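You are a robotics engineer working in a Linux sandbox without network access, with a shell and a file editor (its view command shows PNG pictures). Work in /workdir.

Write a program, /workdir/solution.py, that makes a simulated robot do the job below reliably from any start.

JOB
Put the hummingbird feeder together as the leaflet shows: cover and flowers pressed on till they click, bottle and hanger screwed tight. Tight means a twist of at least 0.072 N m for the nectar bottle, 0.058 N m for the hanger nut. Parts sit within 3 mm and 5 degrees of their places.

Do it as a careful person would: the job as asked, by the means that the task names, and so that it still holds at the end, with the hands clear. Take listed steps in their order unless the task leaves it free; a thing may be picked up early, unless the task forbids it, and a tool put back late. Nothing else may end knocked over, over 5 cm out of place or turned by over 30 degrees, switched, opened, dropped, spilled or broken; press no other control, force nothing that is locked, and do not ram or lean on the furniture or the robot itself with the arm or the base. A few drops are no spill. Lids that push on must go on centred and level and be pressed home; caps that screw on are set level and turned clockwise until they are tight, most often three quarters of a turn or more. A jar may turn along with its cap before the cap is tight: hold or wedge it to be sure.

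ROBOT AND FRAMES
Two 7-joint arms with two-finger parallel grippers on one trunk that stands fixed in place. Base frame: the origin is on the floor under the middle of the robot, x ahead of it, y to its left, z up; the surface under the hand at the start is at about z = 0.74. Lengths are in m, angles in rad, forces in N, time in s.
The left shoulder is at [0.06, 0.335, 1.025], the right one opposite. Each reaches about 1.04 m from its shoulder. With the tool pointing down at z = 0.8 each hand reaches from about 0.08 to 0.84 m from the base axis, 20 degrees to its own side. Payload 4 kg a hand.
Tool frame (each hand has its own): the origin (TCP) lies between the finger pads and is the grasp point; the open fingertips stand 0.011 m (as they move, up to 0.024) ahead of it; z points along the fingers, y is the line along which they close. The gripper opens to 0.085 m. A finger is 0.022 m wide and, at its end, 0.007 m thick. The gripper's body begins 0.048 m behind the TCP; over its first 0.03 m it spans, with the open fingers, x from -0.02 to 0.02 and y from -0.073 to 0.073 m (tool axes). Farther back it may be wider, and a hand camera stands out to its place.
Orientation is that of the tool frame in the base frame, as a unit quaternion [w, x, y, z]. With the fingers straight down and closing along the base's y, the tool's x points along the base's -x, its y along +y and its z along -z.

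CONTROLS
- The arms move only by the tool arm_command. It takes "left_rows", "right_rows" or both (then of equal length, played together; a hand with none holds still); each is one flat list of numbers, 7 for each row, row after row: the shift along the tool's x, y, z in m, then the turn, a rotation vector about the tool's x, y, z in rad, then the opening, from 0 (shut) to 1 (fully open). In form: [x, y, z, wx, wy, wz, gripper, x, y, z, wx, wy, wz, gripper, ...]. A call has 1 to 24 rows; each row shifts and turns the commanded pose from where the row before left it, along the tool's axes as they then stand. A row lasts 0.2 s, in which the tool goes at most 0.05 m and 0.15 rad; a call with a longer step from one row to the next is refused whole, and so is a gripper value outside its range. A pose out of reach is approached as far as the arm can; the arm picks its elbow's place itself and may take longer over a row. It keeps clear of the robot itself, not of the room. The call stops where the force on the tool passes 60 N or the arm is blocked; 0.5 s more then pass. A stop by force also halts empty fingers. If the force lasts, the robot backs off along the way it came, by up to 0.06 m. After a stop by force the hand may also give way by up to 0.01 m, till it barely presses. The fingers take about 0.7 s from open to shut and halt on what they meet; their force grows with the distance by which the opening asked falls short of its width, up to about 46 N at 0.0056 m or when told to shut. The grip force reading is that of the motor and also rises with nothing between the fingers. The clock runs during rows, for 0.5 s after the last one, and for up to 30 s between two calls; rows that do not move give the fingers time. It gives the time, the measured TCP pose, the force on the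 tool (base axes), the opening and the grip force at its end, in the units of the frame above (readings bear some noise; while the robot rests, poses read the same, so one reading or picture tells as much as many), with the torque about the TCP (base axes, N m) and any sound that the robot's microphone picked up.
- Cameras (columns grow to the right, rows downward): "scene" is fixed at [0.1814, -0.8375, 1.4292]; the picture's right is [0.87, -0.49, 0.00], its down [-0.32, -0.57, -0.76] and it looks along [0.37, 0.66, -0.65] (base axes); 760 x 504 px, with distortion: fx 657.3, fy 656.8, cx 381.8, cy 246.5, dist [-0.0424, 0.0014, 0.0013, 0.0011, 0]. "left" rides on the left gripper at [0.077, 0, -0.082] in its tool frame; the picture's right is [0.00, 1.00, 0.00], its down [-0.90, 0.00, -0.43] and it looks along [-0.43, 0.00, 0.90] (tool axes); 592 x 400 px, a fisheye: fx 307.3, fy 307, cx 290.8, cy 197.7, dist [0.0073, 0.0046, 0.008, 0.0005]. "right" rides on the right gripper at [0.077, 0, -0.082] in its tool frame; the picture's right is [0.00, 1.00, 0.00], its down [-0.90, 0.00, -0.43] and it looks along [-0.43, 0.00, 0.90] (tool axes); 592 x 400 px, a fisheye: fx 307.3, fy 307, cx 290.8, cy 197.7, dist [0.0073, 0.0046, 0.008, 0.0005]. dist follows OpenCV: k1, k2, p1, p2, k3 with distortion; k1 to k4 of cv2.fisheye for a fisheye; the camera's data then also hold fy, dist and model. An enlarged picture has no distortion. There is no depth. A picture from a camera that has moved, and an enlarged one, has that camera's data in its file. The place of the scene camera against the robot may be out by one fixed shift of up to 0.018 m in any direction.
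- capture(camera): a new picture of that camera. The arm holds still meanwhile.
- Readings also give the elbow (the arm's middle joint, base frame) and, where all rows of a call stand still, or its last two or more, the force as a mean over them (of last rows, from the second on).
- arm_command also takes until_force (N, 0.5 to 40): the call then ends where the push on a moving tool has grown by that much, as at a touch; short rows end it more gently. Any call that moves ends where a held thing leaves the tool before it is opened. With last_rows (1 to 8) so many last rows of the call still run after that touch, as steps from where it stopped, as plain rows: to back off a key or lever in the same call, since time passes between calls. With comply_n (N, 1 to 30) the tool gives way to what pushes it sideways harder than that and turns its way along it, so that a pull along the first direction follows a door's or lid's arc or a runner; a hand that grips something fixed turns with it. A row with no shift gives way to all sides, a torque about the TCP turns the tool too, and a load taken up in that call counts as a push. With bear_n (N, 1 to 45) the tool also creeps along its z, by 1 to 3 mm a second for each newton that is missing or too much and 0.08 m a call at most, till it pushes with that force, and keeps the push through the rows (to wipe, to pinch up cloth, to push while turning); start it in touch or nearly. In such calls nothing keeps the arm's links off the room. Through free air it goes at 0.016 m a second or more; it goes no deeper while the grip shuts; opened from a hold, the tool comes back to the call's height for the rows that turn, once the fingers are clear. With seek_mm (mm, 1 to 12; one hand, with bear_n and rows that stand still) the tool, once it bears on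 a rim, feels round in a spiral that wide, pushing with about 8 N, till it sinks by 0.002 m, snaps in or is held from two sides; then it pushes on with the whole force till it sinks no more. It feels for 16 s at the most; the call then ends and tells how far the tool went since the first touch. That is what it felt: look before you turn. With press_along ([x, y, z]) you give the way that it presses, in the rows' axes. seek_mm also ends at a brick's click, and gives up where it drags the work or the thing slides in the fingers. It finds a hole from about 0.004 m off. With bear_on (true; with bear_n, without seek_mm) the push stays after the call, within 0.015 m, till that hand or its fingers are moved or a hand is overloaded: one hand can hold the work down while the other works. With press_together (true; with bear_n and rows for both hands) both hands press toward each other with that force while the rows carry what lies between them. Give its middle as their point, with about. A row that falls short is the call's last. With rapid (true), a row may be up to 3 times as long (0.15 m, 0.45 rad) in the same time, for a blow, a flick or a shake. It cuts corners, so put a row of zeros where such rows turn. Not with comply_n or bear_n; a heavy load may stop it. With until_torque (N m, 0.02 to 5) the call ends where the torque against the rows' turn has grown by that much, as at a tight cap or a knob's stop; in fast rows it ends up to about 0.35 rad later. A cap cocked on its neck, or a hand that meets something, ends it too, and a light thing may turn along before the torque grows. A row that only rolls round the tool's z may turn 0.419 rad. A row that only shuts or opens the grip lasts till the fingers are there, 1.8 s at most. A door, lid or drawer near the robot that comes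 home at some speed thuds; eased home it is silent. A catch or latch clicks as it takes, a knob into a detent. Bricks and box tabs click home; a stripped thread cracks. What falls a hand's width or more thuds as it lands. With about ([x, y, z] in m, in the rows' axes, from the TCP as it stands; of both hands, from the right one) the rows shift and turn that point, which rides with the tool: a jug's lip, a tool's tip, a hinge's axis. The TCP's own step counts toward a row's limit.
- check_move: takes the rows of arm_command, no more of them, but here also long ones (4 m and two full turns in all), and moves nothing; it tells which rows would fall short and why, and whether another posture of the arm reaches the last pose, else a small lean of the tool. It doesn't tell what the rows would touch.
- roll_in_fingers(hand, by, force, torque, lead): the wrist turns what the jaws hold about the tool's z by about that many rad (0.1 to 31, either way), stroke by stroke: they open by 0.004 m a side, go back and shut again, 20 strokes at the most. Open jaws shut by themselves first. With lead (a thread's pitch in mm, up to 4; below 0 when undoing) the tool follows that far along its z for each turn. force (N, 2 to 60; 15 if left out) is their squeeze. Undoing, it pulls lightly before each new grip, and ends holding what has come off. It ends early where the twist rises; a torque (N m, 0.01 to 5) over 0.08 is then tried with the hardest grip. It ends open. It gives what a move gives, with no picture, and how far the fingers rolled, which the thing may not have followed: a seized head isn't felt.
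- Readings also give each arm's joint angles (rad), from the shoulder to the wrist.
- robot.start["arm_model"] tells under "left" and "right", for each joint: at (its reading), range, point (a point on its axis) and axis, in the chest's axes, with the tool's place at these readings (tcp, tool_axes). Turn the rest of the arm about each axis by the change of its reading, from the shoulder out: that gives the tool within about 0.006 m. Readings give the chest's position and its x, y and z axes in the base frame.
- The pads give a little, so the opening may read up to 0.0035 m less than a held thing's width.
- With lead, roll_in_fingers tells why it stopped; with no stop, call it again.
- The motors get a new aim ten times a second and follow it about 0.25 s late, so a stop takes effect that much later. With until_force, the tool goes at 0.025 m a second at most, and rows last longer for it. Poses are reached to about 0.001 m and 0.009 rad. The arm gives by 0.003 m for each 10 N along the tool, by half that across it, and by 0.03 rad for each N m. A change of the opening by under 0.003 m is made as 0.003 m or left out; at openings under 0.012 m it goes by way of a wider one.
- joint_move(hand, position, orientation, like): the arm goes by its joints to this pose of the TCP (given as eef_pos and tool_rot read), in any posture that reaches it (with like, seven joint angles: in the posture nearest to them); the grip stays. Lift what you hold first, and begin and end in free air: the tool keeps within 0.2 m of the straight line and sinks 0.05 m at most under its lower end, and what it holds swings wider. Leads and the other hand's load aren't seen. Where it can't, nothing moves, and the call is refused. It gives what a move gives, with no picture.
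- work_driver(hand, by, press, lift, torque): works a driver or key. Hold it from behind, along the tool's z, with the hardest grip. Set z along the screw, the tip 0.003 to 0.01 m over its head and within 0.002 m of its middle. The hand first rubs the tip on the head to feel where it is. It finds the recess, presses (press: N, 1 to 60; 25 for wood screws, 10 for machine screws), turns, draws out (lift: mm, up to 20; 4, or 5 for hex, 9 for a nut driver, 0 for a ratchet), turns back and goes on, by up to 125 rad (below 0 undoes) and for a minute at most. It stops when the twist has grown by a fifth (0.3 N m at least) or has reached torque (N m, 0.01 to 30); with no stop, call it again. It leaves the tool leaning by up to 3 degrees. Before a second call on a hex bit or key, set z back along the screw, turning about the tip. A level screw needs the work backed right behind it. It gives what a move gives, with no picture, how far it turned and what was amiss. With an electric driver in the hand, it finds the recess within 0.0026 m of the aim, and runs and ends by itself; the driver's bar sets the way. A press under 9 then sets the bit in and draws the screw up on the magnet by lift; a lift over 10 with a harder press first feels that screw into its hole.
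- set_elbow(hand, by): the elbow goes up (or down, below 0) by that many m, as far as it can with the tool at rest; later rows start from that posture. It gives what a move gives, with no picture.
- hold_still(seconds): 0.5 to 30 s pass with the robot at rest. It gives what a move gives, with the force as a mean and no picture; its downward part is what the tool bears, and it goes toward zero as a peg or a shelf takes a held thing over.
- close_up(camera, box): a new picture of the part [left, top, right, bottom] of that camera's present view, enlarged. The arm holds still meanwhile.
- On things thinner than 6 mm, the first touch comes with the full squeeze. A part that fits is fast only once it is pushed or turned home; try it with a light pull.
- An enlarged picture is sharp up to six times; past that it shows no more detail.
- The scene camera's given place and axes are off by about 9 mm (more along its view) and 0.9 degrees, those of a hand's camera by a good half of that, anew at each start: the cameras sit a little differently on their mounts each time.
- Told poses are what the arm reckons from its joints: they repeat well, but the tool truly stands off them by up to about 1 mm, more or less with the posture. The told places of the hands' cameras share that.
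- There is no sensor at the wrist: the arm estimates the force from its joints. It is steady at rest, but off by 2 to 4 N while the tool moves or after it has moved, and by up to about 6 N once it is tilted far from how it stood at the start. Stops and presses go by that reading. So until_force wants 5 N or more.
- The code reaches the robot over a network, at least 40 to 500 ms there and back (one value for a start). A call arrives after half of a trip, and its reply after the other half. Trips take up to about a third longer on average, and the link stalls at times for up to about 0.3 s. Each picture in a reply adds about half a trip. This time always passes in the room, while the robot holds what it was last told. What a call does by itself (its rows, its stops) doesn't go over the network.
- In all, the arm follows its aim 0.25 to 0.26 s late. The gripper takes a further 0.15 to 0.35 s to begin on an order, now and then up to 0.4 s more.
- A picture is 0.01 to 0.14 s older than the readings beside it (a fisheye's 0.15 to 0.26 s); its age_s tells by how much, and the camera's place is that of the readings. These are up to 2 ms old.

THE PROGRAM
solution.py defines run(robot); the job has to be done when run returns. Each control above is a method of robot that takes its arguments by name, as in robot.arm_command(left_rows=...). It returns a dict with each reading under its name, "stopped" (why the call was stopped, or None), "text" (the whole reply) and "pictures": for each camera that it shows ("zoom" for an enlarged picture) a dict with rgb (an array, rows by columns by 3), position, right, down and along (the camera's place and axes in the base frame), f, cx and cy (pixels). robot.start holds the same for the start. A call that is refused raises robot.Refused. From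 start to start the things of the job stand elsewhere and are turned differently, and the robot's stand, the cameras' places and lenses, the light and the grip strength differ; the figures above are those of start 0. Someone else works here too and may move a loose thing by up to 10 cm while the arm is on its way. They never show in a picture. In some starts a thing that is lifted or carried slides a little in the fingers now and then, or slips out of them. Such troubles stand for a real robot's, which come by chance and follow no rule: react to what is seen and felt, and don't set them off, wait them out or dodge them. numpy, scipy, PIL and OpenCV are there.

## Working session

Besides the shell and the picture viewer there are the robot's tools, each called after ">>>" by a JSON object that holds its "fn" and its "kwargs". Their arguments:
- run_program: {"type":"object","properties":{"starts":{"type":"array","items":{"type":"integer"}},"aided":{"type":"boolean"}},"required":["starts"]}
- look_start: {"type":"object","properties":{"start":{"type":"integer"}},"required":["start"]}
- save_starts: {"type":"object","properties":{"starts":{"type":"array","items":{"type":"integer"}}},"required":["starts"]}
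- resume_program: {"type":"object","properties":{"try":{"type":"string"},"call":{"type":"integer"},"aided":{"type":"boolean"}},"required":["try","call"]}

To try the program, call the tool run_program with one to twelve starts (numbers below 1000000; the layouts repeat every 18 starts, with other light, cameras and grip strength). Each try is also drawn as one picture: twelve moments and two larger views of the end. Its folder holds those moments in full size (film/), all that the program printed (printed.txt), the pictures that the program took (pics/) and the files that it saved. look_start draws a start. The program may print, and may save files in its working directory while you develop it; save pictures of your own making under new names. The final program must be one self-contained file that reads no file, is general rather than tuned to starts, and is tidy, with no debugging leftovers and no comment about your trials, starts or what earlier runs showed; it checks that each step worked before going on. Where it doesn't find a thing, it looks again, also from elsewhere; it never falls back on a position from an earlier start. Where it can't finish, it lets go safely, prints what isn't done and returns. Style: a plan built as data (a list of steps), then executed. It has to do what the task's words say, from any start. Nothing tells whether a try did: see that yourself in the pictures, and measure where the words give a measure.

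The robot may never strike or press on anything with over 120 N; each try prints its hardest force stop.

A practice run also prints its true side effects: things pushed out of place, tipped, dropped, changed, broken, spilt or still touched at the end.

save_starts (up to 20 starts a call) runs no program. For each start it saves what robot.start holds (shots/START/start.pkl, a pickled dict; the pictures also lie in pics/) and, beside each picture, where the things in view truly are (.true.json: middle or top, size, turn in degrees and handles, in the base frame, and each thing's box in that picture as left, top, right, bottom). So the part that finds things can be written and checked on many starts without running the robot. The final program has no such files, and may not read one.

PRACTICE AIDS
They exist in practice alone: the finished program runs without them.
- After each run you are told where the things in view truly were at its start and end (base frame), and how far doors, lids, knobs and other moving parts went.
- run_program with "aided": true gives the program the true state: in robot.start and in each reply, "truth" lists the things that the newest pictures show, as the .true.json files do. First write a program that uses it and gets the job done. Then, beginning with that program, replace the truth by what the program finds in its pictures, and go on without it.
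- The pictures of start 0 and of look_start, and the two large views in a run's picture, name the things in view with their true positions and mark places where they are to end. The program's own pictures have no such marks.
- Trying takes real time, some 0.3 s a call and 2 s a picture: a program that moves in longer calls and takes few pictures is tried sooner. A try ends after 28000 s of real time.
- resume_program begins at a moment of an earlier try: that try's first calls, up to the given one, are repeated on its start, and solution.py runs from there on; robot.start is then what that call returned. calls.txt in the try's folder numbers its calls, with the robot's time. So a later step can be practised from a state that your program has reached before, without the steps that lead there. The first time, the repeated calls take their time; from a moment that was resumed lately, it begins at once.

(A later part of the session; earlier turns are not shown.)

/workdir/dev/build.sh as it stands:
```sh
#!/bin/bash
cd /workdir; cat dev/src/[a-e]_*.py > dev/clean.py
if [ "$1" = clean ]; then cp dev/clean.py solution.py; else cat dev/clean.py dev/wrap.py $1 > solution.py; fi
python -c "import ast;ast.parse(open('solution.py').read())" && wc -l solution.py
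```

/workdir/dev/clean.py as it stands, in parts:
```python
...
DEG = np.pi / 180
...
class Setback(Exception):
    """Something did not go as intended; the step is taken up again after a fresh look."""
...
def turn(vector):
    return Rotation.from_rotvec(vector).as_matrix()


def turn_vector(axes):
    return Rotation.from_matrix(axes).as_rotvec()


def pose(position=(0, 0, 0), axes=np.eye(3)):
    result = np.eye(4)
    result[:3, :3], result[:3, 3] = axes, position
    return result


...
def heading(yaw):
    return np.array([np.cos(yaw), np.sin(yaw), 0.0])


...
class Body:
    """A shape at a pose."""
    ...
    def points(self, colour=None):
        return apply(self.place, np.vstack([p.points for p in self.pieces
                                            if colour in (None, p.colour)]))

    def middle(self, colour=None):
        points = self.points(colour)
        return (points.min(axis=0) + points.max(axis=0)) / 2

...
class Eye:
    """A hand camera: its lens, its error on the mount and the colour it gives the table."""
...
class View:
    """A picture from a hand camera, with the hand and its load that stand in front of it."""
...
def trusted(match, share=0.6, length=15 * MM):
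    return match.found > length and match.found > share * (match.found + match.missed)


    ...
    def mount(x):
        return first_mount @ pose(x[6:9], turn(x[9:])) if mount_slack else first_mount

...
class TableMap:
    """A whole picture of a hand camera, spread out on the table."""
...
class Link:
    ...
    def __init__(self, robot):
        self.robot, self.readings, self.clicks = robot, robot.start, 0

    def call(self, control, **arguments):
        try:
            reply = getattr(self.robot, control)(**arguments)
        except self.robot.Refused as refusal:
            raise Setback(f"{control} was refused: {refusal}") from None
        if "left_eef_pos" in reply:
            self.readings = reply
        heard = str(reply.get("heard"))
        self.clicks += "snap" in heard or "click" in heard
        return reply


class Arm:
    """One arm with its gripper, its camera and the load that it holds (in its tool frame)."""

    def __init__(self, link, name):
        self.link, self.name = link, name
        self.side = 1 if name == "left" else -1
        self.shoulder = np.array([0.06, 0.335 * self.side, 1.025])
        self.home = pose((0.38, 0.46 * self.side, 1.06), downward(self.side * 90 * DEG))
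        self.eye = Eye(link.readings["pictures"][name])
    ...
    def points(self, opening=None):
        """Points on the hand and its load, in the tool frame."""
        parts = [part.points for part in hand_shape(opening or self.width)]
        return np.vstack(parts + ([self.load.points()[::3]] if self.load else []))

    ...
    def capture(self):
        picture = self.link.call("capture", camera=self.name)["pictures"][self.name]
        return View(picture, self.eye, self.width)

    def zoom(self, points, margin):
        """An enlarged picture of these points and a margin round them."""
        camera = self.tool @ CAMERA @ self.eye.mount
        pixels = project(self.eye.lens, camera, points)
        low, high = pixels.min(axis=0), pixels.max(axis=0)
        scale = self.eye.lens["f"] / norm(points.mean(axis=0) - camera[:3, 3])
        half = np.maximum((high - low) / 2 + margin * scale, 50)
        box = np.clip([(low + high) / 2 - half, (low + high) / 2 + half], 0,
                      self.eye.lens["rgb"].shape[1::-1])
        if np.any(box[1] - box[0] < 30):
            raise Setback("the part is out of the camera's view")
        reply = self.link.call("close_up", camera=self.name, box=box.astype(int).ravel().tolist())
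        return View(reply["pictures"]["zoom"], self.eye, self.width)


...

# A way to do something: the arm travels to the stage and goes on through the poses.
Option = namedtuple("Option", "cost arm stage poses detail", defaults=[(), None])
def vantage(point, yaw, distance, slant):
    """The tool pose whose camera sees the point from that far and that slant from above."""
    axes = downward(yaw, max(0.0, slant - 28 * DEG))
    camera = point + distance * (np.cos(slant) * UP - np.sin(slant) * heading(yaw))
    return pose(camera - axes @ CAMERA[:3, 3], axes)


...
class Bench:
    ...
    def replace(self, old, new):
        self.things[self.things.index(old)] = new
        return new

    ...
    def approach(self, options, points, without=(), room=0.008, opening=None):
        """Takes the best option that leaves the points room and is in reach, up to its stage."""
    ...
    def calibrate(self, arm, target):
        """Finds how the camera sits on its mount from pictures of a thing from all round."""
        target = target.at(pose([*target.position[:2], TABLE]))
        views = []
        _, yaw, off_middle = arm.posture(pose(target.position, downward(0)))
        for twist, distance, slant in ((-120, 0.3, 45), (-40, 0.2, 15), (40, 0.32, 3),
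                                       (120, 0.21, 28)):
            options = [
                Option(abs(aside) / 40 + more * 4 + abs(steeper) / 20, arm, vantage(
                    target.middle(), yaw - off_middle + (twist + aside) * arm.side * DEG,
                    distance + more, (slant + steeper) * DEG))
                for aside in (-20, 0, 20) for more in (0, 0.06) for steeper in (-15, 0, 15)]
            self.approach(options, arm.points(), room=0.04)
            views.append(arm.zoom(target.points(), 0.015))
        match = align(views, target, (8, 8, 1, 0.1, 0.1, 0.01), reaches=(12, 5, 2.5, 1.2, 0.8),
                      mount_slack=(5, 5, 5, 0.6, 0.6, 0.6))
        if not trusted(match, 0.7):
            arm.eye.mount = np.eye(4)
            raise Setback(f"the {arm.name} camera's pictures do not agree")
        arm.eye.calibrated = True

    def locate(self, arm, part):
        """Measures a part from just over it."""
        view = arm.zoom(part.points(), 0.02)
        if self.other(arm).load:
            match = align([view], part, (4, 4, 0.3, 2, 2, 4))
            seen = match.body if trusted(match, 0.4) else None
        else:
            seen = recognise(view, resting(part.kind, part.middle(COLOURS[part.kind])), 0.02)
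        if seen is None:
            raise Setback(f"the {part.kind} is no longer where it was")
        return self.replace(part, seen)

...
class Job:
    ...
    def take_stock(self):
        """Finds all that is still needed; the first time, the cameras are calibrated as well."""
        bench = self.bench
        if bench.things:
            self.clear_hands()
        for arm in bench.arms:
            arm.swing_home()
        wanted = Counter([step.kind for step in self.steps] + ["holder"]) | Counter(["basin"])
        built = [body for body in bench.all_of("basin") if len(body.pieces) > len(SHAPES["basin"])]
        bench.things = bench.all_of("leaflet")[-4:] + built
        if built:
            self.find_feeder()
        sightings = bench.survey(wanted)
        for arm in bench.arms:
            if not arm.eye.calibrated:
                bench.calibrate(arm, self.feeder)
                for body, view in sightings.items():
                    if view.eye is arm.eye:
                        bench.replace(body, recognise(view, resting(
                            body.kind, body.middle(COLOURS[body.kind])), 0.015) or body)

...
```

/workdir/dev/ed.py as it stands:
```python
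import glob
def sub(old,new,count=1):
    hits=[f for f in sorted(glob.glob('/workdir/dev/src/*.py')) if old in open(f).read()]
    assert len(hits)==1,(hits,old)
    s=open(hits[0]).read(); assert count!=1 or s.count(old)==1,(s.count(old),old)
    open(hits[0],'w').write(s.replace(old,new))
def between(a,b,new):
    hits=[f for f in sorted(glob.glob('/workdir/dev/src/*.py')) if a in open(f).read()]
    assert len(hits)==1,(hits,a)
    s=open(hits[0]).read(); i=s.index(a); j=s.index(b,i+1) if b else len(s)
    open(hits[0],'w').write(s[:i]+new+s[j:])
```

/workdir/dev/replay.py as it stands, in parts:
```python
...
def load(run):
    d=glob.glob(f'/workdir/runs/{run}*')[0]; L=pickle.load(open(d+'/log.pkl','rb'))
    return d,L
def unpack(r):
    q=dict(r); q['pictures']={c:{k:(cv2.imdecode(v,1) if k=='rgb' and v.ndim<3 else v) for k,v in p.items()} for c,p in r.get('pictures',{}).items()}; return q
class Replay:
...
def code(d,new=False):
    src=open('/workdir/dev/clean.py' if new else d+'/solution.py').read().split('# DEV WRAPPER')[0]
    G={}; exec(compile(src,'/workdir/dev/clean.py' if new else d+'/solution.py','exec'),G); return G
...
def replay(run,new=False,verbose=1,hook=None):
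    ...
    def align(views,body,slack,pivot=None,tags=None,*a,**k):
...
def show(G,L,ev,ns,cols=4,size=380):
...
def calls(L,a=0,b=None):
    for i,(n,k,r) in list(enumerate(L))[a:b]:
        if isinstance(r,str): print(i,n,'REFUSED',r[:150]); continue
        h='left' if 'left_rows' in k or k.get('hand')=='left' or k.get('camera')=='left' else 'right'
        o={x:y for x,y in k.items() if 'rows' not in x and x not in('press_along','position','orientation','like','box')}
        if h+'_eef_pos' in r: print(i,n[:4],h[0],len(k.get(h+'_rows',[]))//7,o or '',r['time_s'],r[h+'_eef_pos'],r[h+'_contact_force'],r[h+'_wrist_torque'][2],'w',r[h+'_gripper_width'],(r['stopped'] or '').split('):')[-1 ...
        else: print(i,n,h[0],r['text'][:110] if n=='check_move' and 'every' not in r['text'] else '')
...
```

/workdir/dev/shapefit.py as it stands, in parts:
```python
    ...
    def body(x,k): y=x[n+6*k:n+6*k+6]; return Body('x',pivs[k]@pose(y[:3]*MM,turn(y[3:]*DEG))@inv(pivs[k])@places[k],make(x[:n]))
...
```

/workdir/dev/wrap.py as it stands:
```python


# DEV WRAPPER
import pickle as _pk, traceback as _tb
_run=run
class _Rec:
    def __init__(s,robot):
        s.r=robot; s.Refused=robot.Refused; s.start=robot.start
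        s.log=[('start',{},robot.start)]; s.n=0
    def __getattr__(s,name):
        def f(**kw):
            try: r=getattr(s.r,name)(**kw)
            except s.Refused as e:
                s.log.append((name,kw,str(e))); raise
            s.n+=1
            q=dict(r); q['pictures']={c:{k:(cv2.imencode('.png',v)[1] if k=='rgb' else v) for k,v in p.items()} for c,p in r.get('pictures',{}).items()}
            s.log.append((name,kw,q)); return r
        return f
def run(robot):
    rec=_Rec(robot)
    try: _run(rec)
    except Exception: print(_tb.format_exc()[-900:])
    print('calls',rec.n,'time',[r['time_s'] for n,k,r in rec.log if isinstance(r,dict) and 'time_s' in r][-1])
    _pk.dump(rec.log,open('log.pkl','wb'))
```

>>> {"fn": "run_program", "kwargs": {"starts": [2,0], "aided": true}}

```text
start 2: the program ran to its end; ended at 128 s after 80 calls; force stops 0; side effects: none; picture: runs/020_start2/film.png
truly, at the start (base frame, m): feeder basin middle [0.541, -0.005, 0.754], turned -94.0 degrees; perch ring middle [0.579, 0.225, 0.747], turned 174.0 degrees; bottle seal middle [0.346, -0.025, 0.744], turned 4.0 degrees; rain guard middle [0.59, -0.389, 0.757], turned 22.0 degrees; ant moat middle [0.426, 0.071, 0.75], turned 155.0 degrees; basin cover middle [0.609, -0.181, 0.756], turned -101.0 degrees; feeder flower middle [0.407, -0.078, 0.751], turned -64.0 degrees; feeder flower middle [0.488, -0.122, 0.751], turned 97.0 degrees; feeder flower middle [0.405, -0.412, 0.751], turned 96.0 degrees; feeder flower middle [0.661, -0.017, 0.751], turned 88.0 degrees; feeder flower middle [0.349, -0.078, 0.751], turned -2.0 degrees; feeder flower middle [0.437, -0.142, 0.751], turned -129.0 degrees; nectar bottle middle [0.39, 0.266,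 0.769], turned 98.0 degrees; hanger nut middle [0.713, 0.422, 0.748], turned -159.0 degrees; flower holder middle [0.435, -0.245, 0.749], turned -90.0 degrees; leaflet middle [0.827, -0.033, 0.873], turned -86.0 degrees
truly, at the end (base frame, m): feeder basin middle [0.541, -0.005, 0.754], turned -94.0 degrees; perch ring middle [0.579, 0.225, 0.747], turned 174.0 degrees; bottle seal middle [0.346, -0.025, 0.744], turned 4.0 degrees; rain guard middle [0.59, -0.389, 0.757], turned 22.0 degrees; ant moat middle [0.426, 0.071, 0.75], turned 155.0 degrees; basin cover middle [0.609, -0.181, 0.756], turned -101.0 degrees; feeder flower middle [0.407, -0.078, 0.751], turned -64.0 degrees; feeder flower middle [0.488, -0.122, 0.751], turned 97.0 degrees; feeder flower middle [0.405, -0.412, 0.751], turned 96.0 degrees; feeder flower middle [0.661, -0.017, 0.751], turned 88.0 degrees; feeder flower middle [0.349, -0.078, 0.751], turned -2.0 degrees; feeder flower middle [0.437, -0.142, 0.751], turned -129.0 degrees; nectar bottle middle [0.39, 0.266, 0.769], turned 98.0 degrees; flower holder middle [0.435, -0.245, 0.749], turned -90.0 degrees
calls 80 time 127.7

start 0: the program ran to its end; ended at 132 s after 74 calls; force stops 0; side effects: none; picture: runs/020_start0/film.png
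truly, at the start (base frame, m): feeder basin middle [0.565, -0.093, 0.754], turned 106.0 degrees; perch ring middle [0.592, 0.154, 0.747], turned -82.0 degrees; bottle seal middle [0.348, 0.043, 0.744], turned 19.0 degrees; rain guard middle [0.555, -0.487, 0.757], turned 106.0 degrees; ant moat middle [0.36, 0.14, 0.75], turned -116.0 degrees; basin cover middle [0.59, -0.272, 0.756], turned -98.0 degrees; feeder flower middle [0.421, -0.021, 0.751], turned -92.0 degrees; feeder flower middle [0.332, -0.085, 0.751], turned -121.0 degrees; feeder flower middle [0.335, -0.404, 0.751], turned -162.0 degrees; feeder flower middle [0.443, -0.129, 0.751], turned 30.0 degrees; feeder flower middle [0.373, -0.132, 0.751], turned 9.0 degrees; feeder flower middle [0.45, -0.075, 0.751], turned -143.0 degrees; nectar bottle middle [0.389, 0.348, 0.769], turned 166.0 degrees; hanger nut middle [0.513, 0.368, 0.748], turned -44.0 degrees; flower holder middle [0.435, -0.295, 0.749], turned -90.0 degrees; leaflet middle [0.81, -0.142, 0.873], turned -88.0 degrees
truly, at the end (base frame, m): feeder basin middle [0.565, -0.093, 0.754], turned 106.0 degrees; perch ring middle [0.592, 0.154, 0.747], turned -82.0 degrees; bottle seal middle [0.348, 0.043, 0.744], turned 19.0 degrees; rain guard middle [0.555, -0.487, 0.757], turned 106.0 degrees; ant moat middle [0.36, 0.14, 0.75], turned -116.0 degrees; basin cover middle [0.59, -0.272, 0.756], turned -98.0 degrees; feeder flower middle [0.421, -0.021, 0.751], turned -92.0 degrees; feeder flower middle [0.332, -0.085, 0.751], turned -121.0 degrees; feeder flower middle [0.335, -0.404, 0.751], turned -162.0 degrees; feeder flower middle [0.443, -0.129, 0.751], turned 30.0 degrees; feeder flower middle [0.373, -0.132, 0.751], turned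 9.0 degrees; feeder flower middle [0.45, -0.075, 0.751], turned -143.0 degrees; nectar bottle middle [0.389, 0.348, 0.769], turned 166.0 degrees; hanger nut middle [0.513, 0.368, 0.748], turned -44.0 degrees; flower holder middle [0.435, -0.295, 0.749], turned -90.0 degrees
the left arm fell short
the left arm fell short
the left arm fell short
calls 74 time 131.9
```

```bash
cd /workdir; cat > /tmp/r.py <<'E'
exec(open('/workdir/dev/replay.py').read().split("if __name__")[0])
for run in ('020_start2','020_start0'):
    d,L=load(run)
    for i,(n,k,r) in enumerate(L):
        if n=='close_up' and L[i+1][0]=='hold_still' and L[i+2][0]=='close_up':
            a=unpack(r)['pictures']['zoom']; b=unpack(L[i+2][2])['pictures']['zoom']
            A,B=[ (p['rgb'][...,0].astype(np.float32)-p['rgb'][...,1]) for p in (a,b)]
            if A.shape==B.shape:
                s,_=cv2.phaseCorrelate(A,B)
                M=np.eye(2,3,dtype=np.float32); cv2.findTransformECC(A,B,M,cv2.MOTION_AFFINE)
                c=np.array([A.shape[1]/2,A.shape[0]/2,1])
                print(run,i,a['age_s'],b['age_s'],'shift px',np.round(M@c-c[:2],2),'f',a['f'],b['f'],a['cx']-b['cx'],a['cy']-b['cy'],'pos',(a['position']-b['position'])*1000,a['along']-b['along'],L[i-1][2]['time_s'],L[i+1][2]['time_s'])
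            else: print('shape',A.shape,B.shape,(a['position']-b['position'])*1000)
E
python /tmp/r.py
```

```text
020_start2 4 0.245 0.221 shift px [-1.16 -0.46] f 1068.6 1068.6 0.0 0.0 pos [-0.1  0.   0.1] [ 0.0001 -0.0003  0.0001] 9.5 11.2
020_start2 14 0.232 0.218 shift px [-3.35  4.14] f 729.6 729.6 0.0 0.0 pos [ 0.   0.  -0.2] [ 0.0004 -0.0002  0.    ] 24.3 26.0
020_start2 43 0.202 0.197 shift px [2.74 3.95] f 1059.2 1060.9 0.0 -1.8999999999999773 pos [-0.1  0.3 -0.2] [-0.0004  0.0002 -0.0003] 70.9 72.6
020_start2 53 0.201 0.207 shift px [ 0.53 -3.94] f 729.3 729.3 0.0 1.5 pos [-0.2  0.3 -0.3] [0.0001 0.0002 0.0001] 84.9 86.6
020_start0 4 0.215 0.229 shift px [-0.09 -3.3 ] f 1069.5 1069.5 0.0 2.0 pos [0.1 0.1 0.1] [ 0.0002 -0.0001  0.0002] 10.5 12.3
020_start0 14 0.244 0.224 shift px [2.67 0.04] f 726.1 726.1 -2.900000000000034 0.0 pos [-0.2  0.1 -0.2] [ 0.0005 -0.0004  0.    ] 26.5 28.3
020_start0 37 0.233 0.234 shift px [ 0.89 -1.69] f 1067.8 1067.8 0.0 0.0 pos [0.  0.  0.1] [ 0.      0.0002 -0.0001] 70.7 72.6
020_start0 47 0.211 0.235 shift px [-0.55  0.89] f 724.9 725.3 0.19999999999998863 -1.400000000000034 pos [ 0.   0.  -0.2] [0.0003 0.     0.    ] 86.5 88.4
```

```bash
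cd /workdir; cat > /tmp/r.py <<'E'
exec(open('/workdir/dev/replay.py').read().split("if __name__")[0])
for run in ('020_start2','020_start0'):
    d,L=load(run); G=code(d,True); globals().update({k:v for k,v in G.items() if k not in('run',)})
    T={t['name']:t for t in L[0][2]['truth']}; c=np.array([*T['feeder basin']['centre'][:2],0.74])
    for h in('left','right'):
        eye=Eye(L[0][2]['pictures'][h])
        V=[View(unpack(r)['pictures']['zoom'],eye,0.085) for i,(n,k,r) in enumerate(L) if n=='close_up' and k['camera']==h and L[i-1][0]=='hold_still']
        cap=[View(unpack(r)['pictures'][h],eye,0.085) for n,k,r in L if n=='capture' and k['camera']==h]
        TableMap(View(L[0][2]['pictures'][h],eye,0.085))
        print(run,h,len(V),c)
        def cal(idx,zs=1):
            eye.mount=np.eye(4)
            m=align([V[i] for i in idx],Body('basin',pose(c)),(8,8,zs,.1,.1,.01),reaches=(12,5,2.5,1.2,0.8),mount_slack=(5,5,5,.6,.6,.6))
            print('  ',idx,zs,np.round(eye.mount[:3,3]*1000,1),np.round(turn_vector(eye.mount[:3,:3])*1000,1),np.round((m.body.position-c)*1000,1),f'{m.found*1000:.0f}/{m.missed*1000:.0f}')
            return m
        n=len(V)
        cal(list(range(4))); cal(list(range(4)),0.1)
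        if n==10: cal([4,5,6,7]); cal([4,5,6,7,8,9]);cal([0,2,4,7,8,9])
        cal(list(range(n)),0.1)
        m=cal(list(range(n)),3)
        print('   per view',[np.round((align([v],m.body,(3,3,3,.01,.01,.01)).body.position-m.body.position)*1000,1).tolist() for v in V])
E
python /tmp/r.py
```

```text
020_start2 left 10 [ 0.541 -0.005  0.74 ]
   [0, 1, 2, 3] 1 [-1.7  4.8 -1.4] [-0.7 -4.4  0.5] [-0.8 -0.7  1.1] 1684/1
   [0, 1, 2, 3] 0.1 [-1.8  4.5 -0.3] [ 0.1 -4.1 -0.2] [-0.8 -0.6  0. ] 1680/2
   [4, 5, 6, 7] 1 [-2.3  2.1  0.3] [-10.7  -1.1  -6. ] [-0.5 -0.5 -0. ] 1538/39
   [4, 5, 6, 7, 8, 9] 1 [-2.2  1.6  1.3] [-10.9  -1.5  -6. ] [-0.5 -0.6 -1.1] 2304/35
   [0, 2, 4, 7, 8, 9] 1 [-2.   4.7  0.1] [ 1.3 -2.4 -4.2] [-0.6 -0.7  0.3] 2321/37
   [0, 1, 2, 3, 4, 5, 6, 7, 8, 9] 0.1 [-2.4  4.7  0.3] [ 1.5 -0.8 -5.8] [-0.5 -0.5  0. ] 3917/76
   [0, 1, 2, 3, 4, 5, 6, 7, 8, 9] 3 [-2.4  4.9  0. ] [ 1.5 -0.8 -5.8] [-0.5 -0.5  0.3] 3905/88
   per view [[0.9, 0.4, -1.3], [-0.1, -0.1, -0.1], [-0.1, 0.2, -0.9], [-0.2, -0.3, -0.7], [0.5, -0.4, -0.5], [0.0, 0.3, -0.3], [-0.2, 0.2, -0.3], [0.1, -0.6, -0.4], [0.6, 0.5, -0.5], [-0.2, -0.2, 0.2]]
020_start2 right 10 [ 0.541 -0.005  0.74 ]
   [0, 1, 2, 3] 1 [ 1.   1.4 -3.3] [-8.  -1.6 -3.5] [ 0.8 -0.2  0.6] 1674/2
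   [0, 1, 2, 3] 0.1 [ 1.1  1.3 -2.8] [-7.5 -2.  -3.1] [ 0.8 -0.2  0. ] 1672/4
   [4, 5, 6, 7] 1 [ 0.3 -0.3 -2.2] [-15.4   1.3  -2.2] [ 0.7 -0.5 -0.1] 1531/45
   [4, 5, 6, 7, 8, 9] 1 [ 0.3 -0.2 -2.6] [-15.8   1.2  -1.5] [ 0.7 -0.5  0.4] 2282/46
   [0, 2, 4, 7, 8, 9] 1 [ 0.5  2.1 -3.5] [-7.2 -0.3 -0.5] [ 0.6 -0.5  1.3] 2319/38
   [0, 1, 2, 3, 4, 5, 6, 7, 8, 9] 0.1 [ 0.6  1.5 -2.4] [-6.9 -0.3 -1.2] [ 0.8 -0.4  0. ] 3886/121
   [0, 1, 2, 3, 4, 5, 6, 7, 8, 9] 3 [ 0.6  1.8 -3.2] [-7.1 -0.2 -1.3] [ 0.8 -0.4  0.9] 3896/102
   per view [[0.2, 0.2, -0.2], [-0.1, 0.0, -0.4], [-0.0, -0.1, -0.5], [-0.0, 0.4, -0.1], [-0.5, -0.4, -0.4], [0.3, 0.2, -0.5], [0.2, 0.1, -0.1], [-0.2, -0.3, -0.3], [-0.3, -0.1, -0.1], [0.2, -0.2, -0.3]]
020_start0 left 7 [ 0.565 -0.093  0.74 ]
   [0, 1, 2, 3] 1 [ 2.5  0.  -6.1] [-3.4 -0.  -5.7] [-0.3 -0.2  0.5] 1657/54
   [0, 1, 2, 3] 0.1 [ 2.5 -0.1 -5.6] [-3.1  0.1 -6. ] [-0.3 -0.2  0. ] 1656/58
   [0, 1, 2, 3, 4, 5, 6] 0.1 [ 2.7 -0.2 -5.5] [-3.3 -0.8 -6.7] [-0.3 -0.2  0. ] 2779/96
   [0, 1, 2, 3, 4, 5, 6] 3 [ 2.7  0.1 -6.1] [-3.5 -0.9 -6.7] [-0.3 -0.2  0.6] 2766/104
   per view [[0.4, -0.0, -0.5], [-0.1, -0.0, 0.1], [-0.0, 0.2, -0.6], [0.0, 0.0, 0.1], [0.1, -0.2, -0.4], [0.0, -0.4, -0.1], [0.2, 0.3, -0.2]]
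020_start0 right 10 [ 0.565 -0.093  0.74 ]
   [0, 1, 2, 3] 1 [ 0.4 -2.7 -4. ] [-5.8  3.   4. ] [ 1.2  0.9 -0.7] 1667/52
   [0, 1, 2, 3] 0.1 [ 0.2 -2.5 -4.6] [-6.5  3.6  3.6] [ 1.2  0.9 -0. ] 1664/59
   [4, 5, 6, 7] 1 [ 0.3 -3.6 -3.8] [-11.8   2.7   7.1] [ 1.2  0.6 -0.1] 1437/139
   [4, 5, 6, 7, 8, 9] 1 [ 0.4 -3.6 -5. ] [-14.4   2.5   7.2] [1.2 0.5 1.3] 2121/215
   [0, 2, 4, 7, 8, 9] 1 [ 0.6 -1.8 -5. ] [-5.8  1.   9.2] [0.9 0.5 0.8] 2272/151
   [0, 1, 2, 3, 4, 5, 6, 7, 8, 9] 0.1 [ 0.3 -2.2 -4.1] [-5.2  2.4  7.4] [ 1.2  0.6 -0. ] 3768/296
   [0, 1, 2, 3, 4, 5, 6, 7, 8, 9] 3 [ 0.3 -2.2 -4.1] [-5.2  2.4  7.4] [ 1.2  0.6 -0. ] 3770/294
   per view [[0.3, -0.1, -0.6], [0.0, 0.0, -0.1], [-0.2, 0.1, -0.5], [0.3, 0.5, -0.3], [-0.5, -0.6, -0.7], [0.2, 0.2, -0.2], [0.3, 0.0, 0.1], [-0.1, -0.3, -0.2], [-0.5, -0.3, -0.3], [0.0, -0.6, -0.3]]
```

```bash
cd /workdir; cat > /tmp/r.py <<'E'
exec(open('/workdir/dev/replay.py').read().split("if __name__")[0])
for rn in ('020_start2','019_start2'):
    d,L=load(rn); G=code(d,True); globals().update({k:v for k,v in G.items() if k not in('run',)})
    h='left'
    def tool(r): return pose(r[h+'_eef_pos'],Rotation.from_quat(np.roll(r[h+'_tool_rot'],-1)).as_matrix())
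    last=cum=tool(L[0][2])
    for i,(n,k,r) in enumerate(L[:125]):
        if isinstance(r,str) or h+'_eef_pos' not in r: continue
        if n=='arm_command' and h+'_rows' in k:
            a=last; 
            for row in np.reshape(k[h+'_rows'],(-1,7)):
                st=pose(row[:3],turn(row[3:6])); a=a@st; cum=cum@st
            t=tool(r)
            if rn[2]=='0' or i>100: print(i,len(k[h+'_rows'])//7,'cmd',np.round((a-last)[:3,3]*1000,1),'vs last',np.round((t-a)[:3,3]*1000,1),np.round(turn_vector(t[:3,:3]@a[:3,:3].T)*1000),'vs cum',np.round((t-cum)[:3,3]*1000,1),np.round(turn_vector(t[:3,:3]@cum[:3,:3].T)*1000),r['stopped'] and 'stop')
            if r['stopped']: cum=t
        if n=='joint_move' and k['hand']==h: cum=tool(r)
        last=tool(r)
E
python /tmp/r.py
```

```text
3 14 cmd [  46.5 -480.3 -149.4] vs last [0.7 0.8 1.3] [-1. -2. -4.] vs cum [-0.2  0.5  1. ] [-1.  1. -6.] None
7 14 cmd [114.9  40.1 -45.6] vs last [-1.  -0.9 -0.2] [ 2. -2.  3.] vs cum [-0.9 -1.1  0.4] [ 1. -1. -3.] None
10 11 cmd [-59.9 -12.  126.1] vs last [ 0.5  1.1 -0.1] [-1. -0.  4.] vs cum [-0.8  0.   0.2] [-0. -4.  0.] None
13 11 cmd [  67.2    6.8 -134. ] vs last [-0.5  0.   0.2] [1. 3. 2.] vs cum [-1.1 -0.3  0. ] [ 0.  1. -2.] None
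17 24 cmd [-50.   53.6  -3.2] vs last [ 0.2 -0.6  0.9] [-2. -3. -2.] vs cum [-0.6 -0.6  1. ] [-0. -4. -6.] None
18 5 cmd [-10.8  11.7  -0.7] vs last [-0.1 -0.4  0.3] [0. 5. 1.] vs cum [-0.6 -0.9  1.3] [-0.  1. -5.] None
21 6 cmd [  93.1 -176.6   -0.6] vs last [0.4 0.6 0.6] [-0.  1. -2.] vs cum [-0.5  0.2  1.9] [-1.  2. -5.] None
24 24 cmd [12.6  5.9 -1.1] vs last [ 0.3 -0.1  0.3] [-2.  1.  2.] vs cum [-0.9 -0.4  2.5] [-3.  4. -2.] None
27 7 cmd [-92.8 177.4  -0.5] vs last [ 0.1 -1.4 -0.3] [-1.  1.  1.] vs cum [ 0.1 -1.2  2.1] [-4.  4. -3.] None
30 14 cmd [ -20.4 -148.6  -15.4] vs last [-0.7  0.1  0.3] [ 5. -4.  2.] vs cum [-1.  -1.   3.3] [ 1.  0. -1.] None
33 6 cmd [141.7  74.9  -0.4] vs last [ 0.3  0.8 -0.6] [ 0. -1.  1.] vs cum [-0.7 -0.5  2.3] [ 1.  3. -0.] None
37 1 cmd [0. 0. 0.] vs last [ 0.   0.1 -0.1] [0. 0. 0.] vs cum [-0.7 -0.6  2.5] [ 2.  2. -0.] None
40 1 cmd [0. 0. 0.] vs last [0. 0. 0.] [0. 0. 0.] vs cum [-0.7 -0.6  2.5] [ 2.  2. -0.] None
41 15 cmd [-242.4  447.1  222. ] vs last [ 1.3  0.5 -0.5] [-2. -4.  3.] vs cum [ 1.  -0.6  3.3] [ 0. -2.  2.] None
109 10 cmd [ 112.  -224.6 -231.5] vs last [-0.5 -0.4  0.4] [-3.  4.  2.] vs cum [ 0.6 -0.8  0.3] [-4.  0. -2.] None
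112 2 cmd [ 2.3 -2.4  0.2] vs last [-0.1  0.3 -0.5] [-3.  1. -8.] vs cum [ 0.5 -0.5 -0.2] [ -6.   2. -11.] None
113 2 cmd [ -0.2  -0.2 -59.7] vs last [-0.2  0.2  0.8] [4. 2. 5.] vs cum [ 0.2 -0.7  0.6] [-3.  4. -6.] None
114 1 cmd [0. 0. 0.] vs last [0.2 0.1 0. ] [0. 0. 0.] vs cum [ 0.4 -0.6  0.6] [-3.  4. -6.] None
116 8 cmd [ -40.8 -215.8   53. ] vs last [-0.3  0.5 -0.8] [ 4. -4.  0.] vs cum [-1.   0.3  0.4] [ 2. -1. -5.] None
118 3 cmd [  8.4   0.1 -19.6] vs last [ 0.4 -0.7 -0.2] [-6.  6.  0.] vs cum [-0.6 -0.4  0.3] [-5.  5. -5.] None
119 1 cmd [-0.3  0.4 -0. ] vs last [ 0.4 -0.6  0.7] [-0. -3. -0.] vs cum [-0.2 -1.   1. ] [-5.  2. -5.] None
120 1 cmd [-0.5  0.6 -0. ] vs last [-0.3  0.9  0. ] [0. 0. 0.] vs cum [-0.5 -0.1  1. ] [-5.  2. -5.] None
121 7 cmd [  0.  -0. -32.] vs last [ 0.1 -0.3  4.6] [-0. -3. -0.] vs cum [-0.5 -0.5  5.6] [-5. -1. -5.] stop
122 1 cmd [0. 0. 0.] vs last [-0.1  0.  -0.1] [ 1. -2. -0.] vs cum [-0.1  0.  -0.1] [ 1. -2. -0.] None
123 2 cmd [-0.2 -0.1 50. ] vs last [0.1 0.5 0.1] [-1.  2.  0.] vs cum [-0.1  0.5  0. ] [0. 0. 0.] None
```

```bash
cd /workdir; cat > /tmp/e.py <<'E'
exec(open('/workdir/dev/ed.py').read())
sub('''        self.robot, self.readings, self.clicks = robot, robot.start, 0
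''','''        self.robot, self.readings = robot, robot.start
        self.clicks, self.at_rest = 0, True
''')
sub('''            self.readings = reply
''','''            self.readings, self.at_rest = reply, control == "hold_still"
''')
sub('''        return reply


class Arm''','''        return reply

    def picture(self, control, **arguments):
        """A picture is older than its pose, so the arms have to come to rest before it."""
        if not self.at_rest:
            self.call("hold_still", seconds=0.7)
        pictures = self.call(control, **arguments)["pictures"]
        return pictures.get("zoom") or pictures[arguments["camera"]]


class Arm''')
sub('''        picture = self.link.call("capture", camera=self.name)["pictures"][self.name]
        return View(picture, self.eye, self.width)
''','''        return View(self.link.picture("capture", camera=self.name), self.eye, self.width)
''')
sub('''        reply = self.link.call("close_up", camera=self.name, box=box.astype(int).ravel().tolist())
        return View(reply["pictures"]["zoom"], self.eye, self.width)
''','''        picture = self.link.picture("close_up", camera=self.name, box=box.astype(int).ravel().tolist())
        return View(picture, self.eye, self.width)
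''')
between('''        for twist, distance, slant in ((-120''','''    def locate''','''        for twist, distance, slant, beside in CALIBRATION_VIEWS:
            options = []
            for turned, more, steeper in itertools.product((-20, 0, 20), (0, 0.06), (-15, 0, 15)):
                way = yaw - off_middle + (twist + turned) * arm.side * DEG
                point = target.middle() + beside * heading(way + np.pi / 2)
                options.append(Option(abs(turned) / 40 + more * 4 + abs(steeper) / 20, arm,
                                      vantage(point, way, distance + more, (slant + steeper) * DEG)))
            self.approach(options, arm.points(), room=0.04)
            views.append(arm.zoom(target.points(), 0.015))
        match = align(views, target, (8, 8, 0.3, 0.1, 0.1, 0.01), reaches=(12, 5, 2.5, 1.2, 0.8),
                      mount_slack=(5, 5, 5, 0.6, 0.6, 0.6))
        if not trusted(match, 0.7):
            arm.eye.mount = np.eye(4)
            raise Setback(f"the {arm.name} camera's pictures do not agree")
        arm.eye.calibrated = True
        return match.body

''')
sub('''# A way to do something''','''# Views that calibrate a camera: the wrist's yaw, distance, slant and the aim beside the target.
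CALIBRATION_VIEWS = [(-120, 0.32, 40, 0), (-90, 0.2, 25, 0.1), (-40, 0.18, 20, -0.09),
                     (40, 0.34, 3, 0), (80, 0.18, 25, 0.09), (120, 0.2, 28, -0.09)]

# A way to do something''')
sub('''                bench.calibrate(arm, self.feeder)
                for body, view in sightings.items():
                    if view.eye is arm.eye:
''','''                bench.replace(self.feeder, bench.calibrate(arm, self.feeder))
                for body, view in sightings.items():
                    if view.eye is arm.eye and body in bench.things:
''')
E
python /tmp/e.py; dev/build.sh /tmp/two.py; cat /tmp/two.py
```

```text
1467 solution.py
ATTEMPTS=2
```

>>> {"fn": "run_program", "kwargs": {"starts": [2,0], "aided": true}}

```text
start 2: the program ran to its end; ended at 286 s after 306 calls; force stops 0; side effects: none; picture: runs/021_start2/film.png
truly, at the start (base frame, m): feeder basin middle [0.541, -0.005, 0.754], turned -94.0 degrees; perch ring middle [0.579, 0.225, 0.747], turned 174.0 degrees; bottle seal middle [0.346, -0.025, 0.744], turned 4.0 degrees; rain guard middle [0.59, -0.389, 0.757], turned 22.0 degrees; ant moat middle [0.426, 0.071, 0.75], turned 155.0 degrees; basin cover middle [0.609, -0.181, 0.756], turned -101.0 degrees; feeder flower middle [0.407, -0.078, 0.751], turned -64.0 degrees; feeder flower middle [0.488, -0.122, 0.751], turned 97.0 degrees; feeder flower middle [0.405, -0.412, 0.751], turned 96.0 degrees; feeder flower middle [0.661, -0.017, 0.751], turned 88.0 degrees; feeder flower middle [0.349, -0.078, 0.751], turned -2.0 degrees; feeder flower middle [0.437, -0.142, 0.751], turned -129.0 degrees; nectar bottle middle [0.39, 0.266, 0.769], turned 98.0 degrees; hanger nut middle [0.713, 0.422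, 0.748], turned -159.0 degrees; flower holder middle [0.435, -0.245, 0.749], turned -90.0 degrees; leaflet middle [0.827, -0.033, 0.873], turned -86.0 degrees
truly, at the end (base frame, m): feeder basin middle [0.543, -0.005, 0.754], turned -95.0 degrees; perch ring middle [0.542, -0.005, 0.753], turned 164.0 degrees; bottle seal middle [0.346, -0.025, 0.744], turned 4.0 degrees; rain guard middle [0.59, -0.389, 0.757], turned 22.0 degrees; ant moat middle [0.426, 0.071, 0.75], turned 155.0 degrees; basin cover middle [0.543, -0.005, 0.777], turned -105.0 degrees; feeder flower middle [0.407, -0.078, 0.751], turned -64.0 degrees; feeder flower middle [0.48, -0.119, 0.751], turned 52.0 degrees; feeder flower middle [0.405, -0.412, 0.751], turned 96.0 degrees; feeder flower middle [0.579, -0.16, 0.751], turned 80.0 degrees; feeder flower middle [0.349, -0.078, 0.751], turned -2.0 degrees; feeder flower middle [0.437, -0.142, 0.751], turned -129.0 degrees; nectar bottle middle [0.39, 0.266, 0.769], turned 98.0 degrees; hanger nut middle [0.713, 0.422, 0.748], turned -159.0 degrees; flower holder middle [0.435, -0.245, 0.749], turned -90.0 degrees
flower: the flower does not go in
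flower: the feeder is no longer where it was
Not done: flower, flower, flower, flower, flower, flower, seal, bottle, guard, moat, nut
calls 306 time 285.5

start 0: the program ran to its end; ended at 341 s after 243 calls; force stops 0; side effects: none; picture: runs/021_start0/film.png
truly, at the start (base frame, m): feeder basin middle [0.565, -0.093, 0.754], turned 106.0 degrees; perch ring middle [0.592, 0.154, 0.747], turned -82.0 degrees; bottle seal middle [0.348, 0.043, 0.744], turned 19.0 degrees; rain guard middle [0.555, -0.487, 0.757], turned 106.0 degrees; ant moat middle [0.36, 0.14, 0.75], turned -116.0 degrees; basin cover middle [0.59, -0.272, 0.756], turned -98.0 degrees; feeder flower middle [0.421, -0.021, 0.751], turned -92.0 degrees; feeder flower middle [0.332, -0.085, 0.751], turned -121.0 degrees; feeder flower middle [0.335, -0.404, 0.751], turned -162.0 degrees; feeder flower middle [0.443, -0.129, 0.751], turned 30.0 degrees; feeder flower middle [0.373, -0.132, 0.751], turned 9.0 degrees; feeder flower middle [0.45, -0.075, 0.751], turned -143.0 degrees; nectar bottle middle [0.389, 0.348, 0.769], turned 166.0 degrees; hanger nut middle [0.513, 0.368, 0.748], turned -44.0 degrees; flower holder middle [0.435, -0.295, 0.749], turned -90.0 degrees; leaflet middle [0.81, -0.142, 0.873], turned -88.0 degrees
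truly, at the end (base frame, m): feeder basin middle [0.565, -0.087, 0.754], turned 100.0 degrees; perch ring middle [0.564, -0.086, 0.753], turned -89.0 degrees; bottle seal middle [0.348, 0.043, 0.744], turned 19.0 degrees; rain guard middle [0.555, -0.487, 0.757], turned 106.0 degrees; ant moat middle [0.36, 0.14, 0.75], turned -116.0 degrees; basin cover middle [0.565, -0.087, 0.777], turned -109.0 degrees; feeder flower middle [0.421, -0.021, 0.751], turned -92.0 degrees; feeder flower middle [0.332, -0.085, 0.751], turned -121.0 degrees; feeder flower middle [0.335, -0.404, 0.751], turned -162.0 degrees; feeder flower middle [0.538, 0.082, 0.751], turned 6.0 degrees; feeder flower middle [0.373, -0.132, 0.751], turned 9.0 degrees; feeder flower middle [0.458, 0.05, 0.751], turned -150.0 degrees; nectar bottle middle [0.389, 0.348, 0.769], turned 166.0 degrees; hanger nut middle [0.513, 0.368, 0.748], turned -44.0 degrees; flower holder middle [0.435, -0.295, 0.749], turned -90.0 degrees
flower: the flower does not go in
flower: the flower does not go in
Not done: flower, flower, flower, flower, flower, flower, seal, bottle, guard, moat, nut
calls 243 time 340.7
```

```bash
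cd /workdir; cat > /tmp/r.py <<'E'
exec(open('/workdir/dev/replay.py').read().split("if __name__")[0])
G,L,ev=replay('021_start0',verbose=1)
n=[e['n'] for e in ev if e['kind']=='cover' and e['who']=='measure'][0]
calls(L,n,n+42)
ns=sorted({e['n'] for e in ev if e['who'] in('measure','inspect')})[:8]
show(G,L,ev,ns,cols=4,size=420)
E
python /tmp/r.py
```

```text
61 calibrate basin [ 0.565 -0.093  0.74 ] tilt 0.1 moved [0.9 4.2 0. ] fit 2293/227 err [-0.2 -0.1  0. ] tilt 0
88 calibrate basin [ 0.566 -0.092  0.74 ] tilt 0.1 moved [ 1.5  0.7 -0.4] fit 2206/194 err [ 1.2  0.5 -0.4] tilt 0
92 locate basin [ 0.566 -0.092  0.74 ] tilt 0.0 moved [-0.1  0.2 -0.1] fit 353/40 err [ 1.1  0.7 -0.1] tilt 0
103 locate basin [ 0.561 -0.078  0.74 ] tilt 0.0 moved [-1.3 -0.7 -0.1] fit 322/32 err [ 1.5  0.2 -0.1] tilt 0
108 locate ring [0.592 0.153 0.74 ] tilt 0.0 moved [ 0.2 -0.4  0.1] fit 1511/378 err [ 0.1 -0.6  0.4] tilt 0
116 measure ring [ 0.562 -0.075  0.793] tilt 0.4 moved [-2.2  0.8  0.2] fit 1047/496 err [ 0.5 -1.   0.2] tilt 0
116 measure basin [ 0.559 -0.079  0.74 ] tilt 0.0 moved [-1.4 -0.8 -0. ] fit 198/0 err [ 0.1 -0.5 -0.1] tilt 0
122 inspect ring [ 0.559 -0.079  0.746] tilt 0.0 moved [ 0.  -0.3  0. ] fit 1046/715 err [ 0.2 -0.9  0.3] tilt 0
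127 locate cover [ 0.591 -0.272  0.74 ] tilt 0.0 moved [-0.2 -1.   0.1] fit 519/30 err [ 0.8 -0.2 -0.1] tilt 0
135 measure cover [ 0.559 -0.158  0.794] tilt 0.3 moved [ 0.8 -0.1 -0. ] fit 274/127 err [0.8 0.7 0.4] tilt 0
135 measure basin [ 0.562 -0.079  0.74 ] tilt 0.0 moved [ 2.4 -1.  -0. ] fit 135/57 err [ 2.6 -1.5 -0.1] tilt 0
146 inspect cover [ 0.561 -0.078  0.761] tilt 0.0 moved [-0.8  1.   0.1] fit 478/46 err [ 0.8  0.5 -0.1] tilt 0
150 locate flower [ 0.45  -0.075  0.74 ] tilt 0.0 moved [ 0.3 -0.1 -0. ] fit 88/18 err [0.4 0.3 0.2] tilt 0
150 locate flower [ 0.435 -0.08   0.744] tilt 55.6 moved [-0.2 -0.7  0.4] fit 84/17 err [-6.7 -1.8 -1.1] tilt 0
150 locate flower [ 0.444 -0.076  0.762] tilt 180.0 moved [-0.2 -0.9  0. ] fit 54/31 err [-6.3 -1.1  0. ] tilt 0
158 measure flower [ 0.49  -0.067  0.796] tilt 2.8 moved [ 0.8 -1.7 -0.1] fit 78/-0 err [ 1.2  1.  -0.8] tilt 3
158 measure basin [ 0.561 -0.078  0.74 ] tilt 0.0 moved [-0.7  1.3  0.1] fit 176/-0 err [ 0.9  0.8 -0.1] tilt 0
163 measure flower [ 0.49  -0.068  0.796] tilt 3.4 moved [-0.5 -1.  -0. ] fit 82/0 err [ 1.3  0.8 -0.7] tilt 3
163 measure basin [ 0.561 -0.078  0.74 ] tilt 0.0 moved [ 0.4 -0.   0.1] fit 177/-0 err [ 1.3  0.8 -0. ] tilt 0
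>>> [169] flower: the flower does not go in
215 locate flower [ 0.444 -0.128  0.74 ] tilt 0.0 moved [-0.7 -0.  -0. ] fit 90/13 err [0.9 1.1 0.2] tilt 0
215 locate flower [ 0.458 -0.126  0.742] tilt 47.0 moved [-1.1 -1.4 -1.3] fit 75/28 err [ 7.2  1.3 -1.4] tilt 0
215 locate flower [ 0.45  -0.131  0.762] tilt 180.0 moved [-0.4 -0.2  0. ] fit 51/34 err [ 6.9 -2.   0. ] tilt 0
223 measure flower [ 0.559 -0.061  0.796] tilt 0.6 moved [ 0.1 -0.5 -0. ] fit 73/8 err [ 1.3  0.  -0.4] tilt 0
223 measure basin [ 0.561 -0.079  0.74 ] tilt 0.0 moved [1.3 1.1 0. ] fit 144/0 err [1.5 0.3 0.1] tilt 0
230 measure flower [ 0.559 -0.061  0.796] tilt 1.0 moved [ 0.6  0.4 -0. ] fit 73/7 err [ 2.  -0.2 -0.5] tilt 0
230 measure basin [ 0.562 -0.078  0.74 ] tilt 0.0 moved [0.3 0.4 0. ] fit 145/0 err [0.8 0.6 0.1] tilt 0
>>> [236] flower: the flower does not go in
log ends
135 close_up r 
136 arm_ r 6  169.0 [0.561, -0.0779, 0.8067] [0.2, 1.8, -1.7] -0.07 w 0.0472  
137 arm_ r 1  169.9 [0.5626, -0.0793, 0.8069] [0.2, 2.1, -1.5] 0.06 w 0.0472  
138 arm_ r 1  170.8 [0.5618, -0.0784, 0.8063] [0.1, 1.3, -1.2] 0.03 w 0.0472  
139 arm_ r 4 {'until_force': 6} 172.3 [0.5612, -0.0781, 0.7964] [0.2, 1.8, 0.2] -0.1 w 0.0472  the force on the tool changed by as muc 
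140 arm_ r 8 {'bear_n': 14} 174.5 [0.5614, -0.0773, 0.7959] [-2.4, -0.3, 13.0] -0.11 w 0.0472  
141 arm_ r 8 {'bear_n': 24} 176.8 [0.5615, -0.0773, 0.7951] [-4.8, -0.6, 23.0] -0.04 w 0.0472  snap
142 arm_ r 8 {'bear_n': 1} 179.0 [0.561, -0.0781, 0.7951] [0.5, 3.0, 0.3] -0.11 w 0.0472  
143 arm_ r 1  180.3 [0.5611, -0.0781, 0.7944] [0.7, 2.7, 0.4] -0.02 w 0.0636  
144 arm_ r 2  181.3 [0.5611, -0.0787, 0.8442] [0.3, 1.8, -1.7] 0.03 w 0.0636  
145 hold r 0 {'seconds': 0.7} 182.6 [0.5613, -0.0784, 0.8446] [0.5, 1.5, -1.0] 0.02 w 0.0636  
146 close_up r 
147 check_move r 
148 arm_ r 12  187.3 [0.4498, -0.0761, 0.8399] [1.9, 1.5, -1.9] -0.07 w 0.0356  
149 hold r 0 {'seconds': 0.7} 188.6 [0.4497, -0.0761, 0.8395] [1.7, 1.2, -1.7] -0.07 w 0.0356  
150 close_up r 
151 check_move r 
152 arm_ r 3  190.8 [0.4505, -0.0752, 0.838] [0.7, -0.5, -1.7] -0.07 w 0.0356  
153 arm_ r 2 {'until_force': 10} 193.9 [0.4499, -0.0739, 0.7779] [1.3, 2.9, 0.7] 0.03 w 0.0356  
154 arm_ r 1  195.3 [0.4496, -0.0737, 0.778] [0.2, 2.0, -0.8] -0.08 w 0.0244  
155 check_move r 
156 arm_ r 4  197.2 [0.4879, -0.0675, 0.8339] [1.2, 2.2, -1.4] -0.03 w 0.0244  
157 hold r 0 {'seconds': 0.7} 198.5 [0.4879, -0.0675, 0.8343] [0.6, 2.7, -1.7] -0.02 w 0.0244  
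158 close_up r 
159 arm_ r 4  200.2 [0.5157, -0.0747, 0.8146] [-0.4, 2.1, 1.0] 0.0 w 0.0244  
160 arm_ r 5 {'until_force': 6} 201.6 [0.5154, -0.0744, 0.81] [0.6, 2.3, -0.1] -0.14 w 0.0244  the force on the tool changed by as muc 
161 arm_ r 2  202.8 [0.4879, -0.0678, 0.8343] [1.8, 0.5, -1.0] 0.04 w 0.0244  
162 hold r 0 {'seconds': 0.7} 204.2 [0.4879, -0.0678, 0.8343] [0.8, 1.0, -1.0] -0.04 w 0.0244  
163 close_up r 
164 arm_ r 4  205.9 [0.5167, -0.0746, 0.8144] [1.6, 1.3, -0.8] -0.05 w 0.0244  
165 arm_ r 1  206.8 [0.5157, -0.0758, 0.814] [2.5, 0.8, 0.8] -0.06 w 0.0244  
166 arm_ r 1  207.6 [0.5161, -0.0744, 0.8142] [1.4, 1.0, -0.5] -0.12 w 0.0244  
167 arm_ r 5 {'until_force': 6} 208.9 [0.5161, -0.0742, 0.8098] [1.0, 1.8, -0.5] 0.02 w 0.0244  the force on the tool changed by as muc 
168 arm_ r 8 {'bear_n': 12, 'seek_mm': 4} 226.2 [0.5162, -0.0743, 0.8097] [0.9, 0.2, 8.0] -0.11 w 0.0244  
169 arm_ r 2  227.2 [0.4873, -0.069, 0.83] [1.7, 1.5, -0.1] -0.01 w 0.0244  
170 arm_ l 1  228.4 [0.3826, 0.4609, 1.0585] [0.4, 0.2, -0.2] 0.07 w 0.028  
171 check_move r 
172 arm_ r 5  231.0 [0.4593, 0.0518, 0.8018] [1.1, 1.7, -1.2] 0.09 w 0.0244  
173 arm_ r 8 {'until_force': 5} 233.3 [0.4593, 0.0504, 0.778] [0.6, 2.2, -0.1] 0.12 w 0.0244  the force on the tool changed by as muc 
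174 arm_ r 1  234.6 [0.46, 0.0501, 0.7779] [0.9, 0.9, -0.8] 0.09 w 0.0356  
175 arm_ r 2  235.6 [0.463, 0.0481, 0.8281] [0.0, 1.8, -1.9] -0.18 w 0.0356  
176 arm_ r 16  239.7 [0.3799, -0.4598, 1.0594] [0.1, 1.3, -0.6] -0.08 w 0.0356  
```

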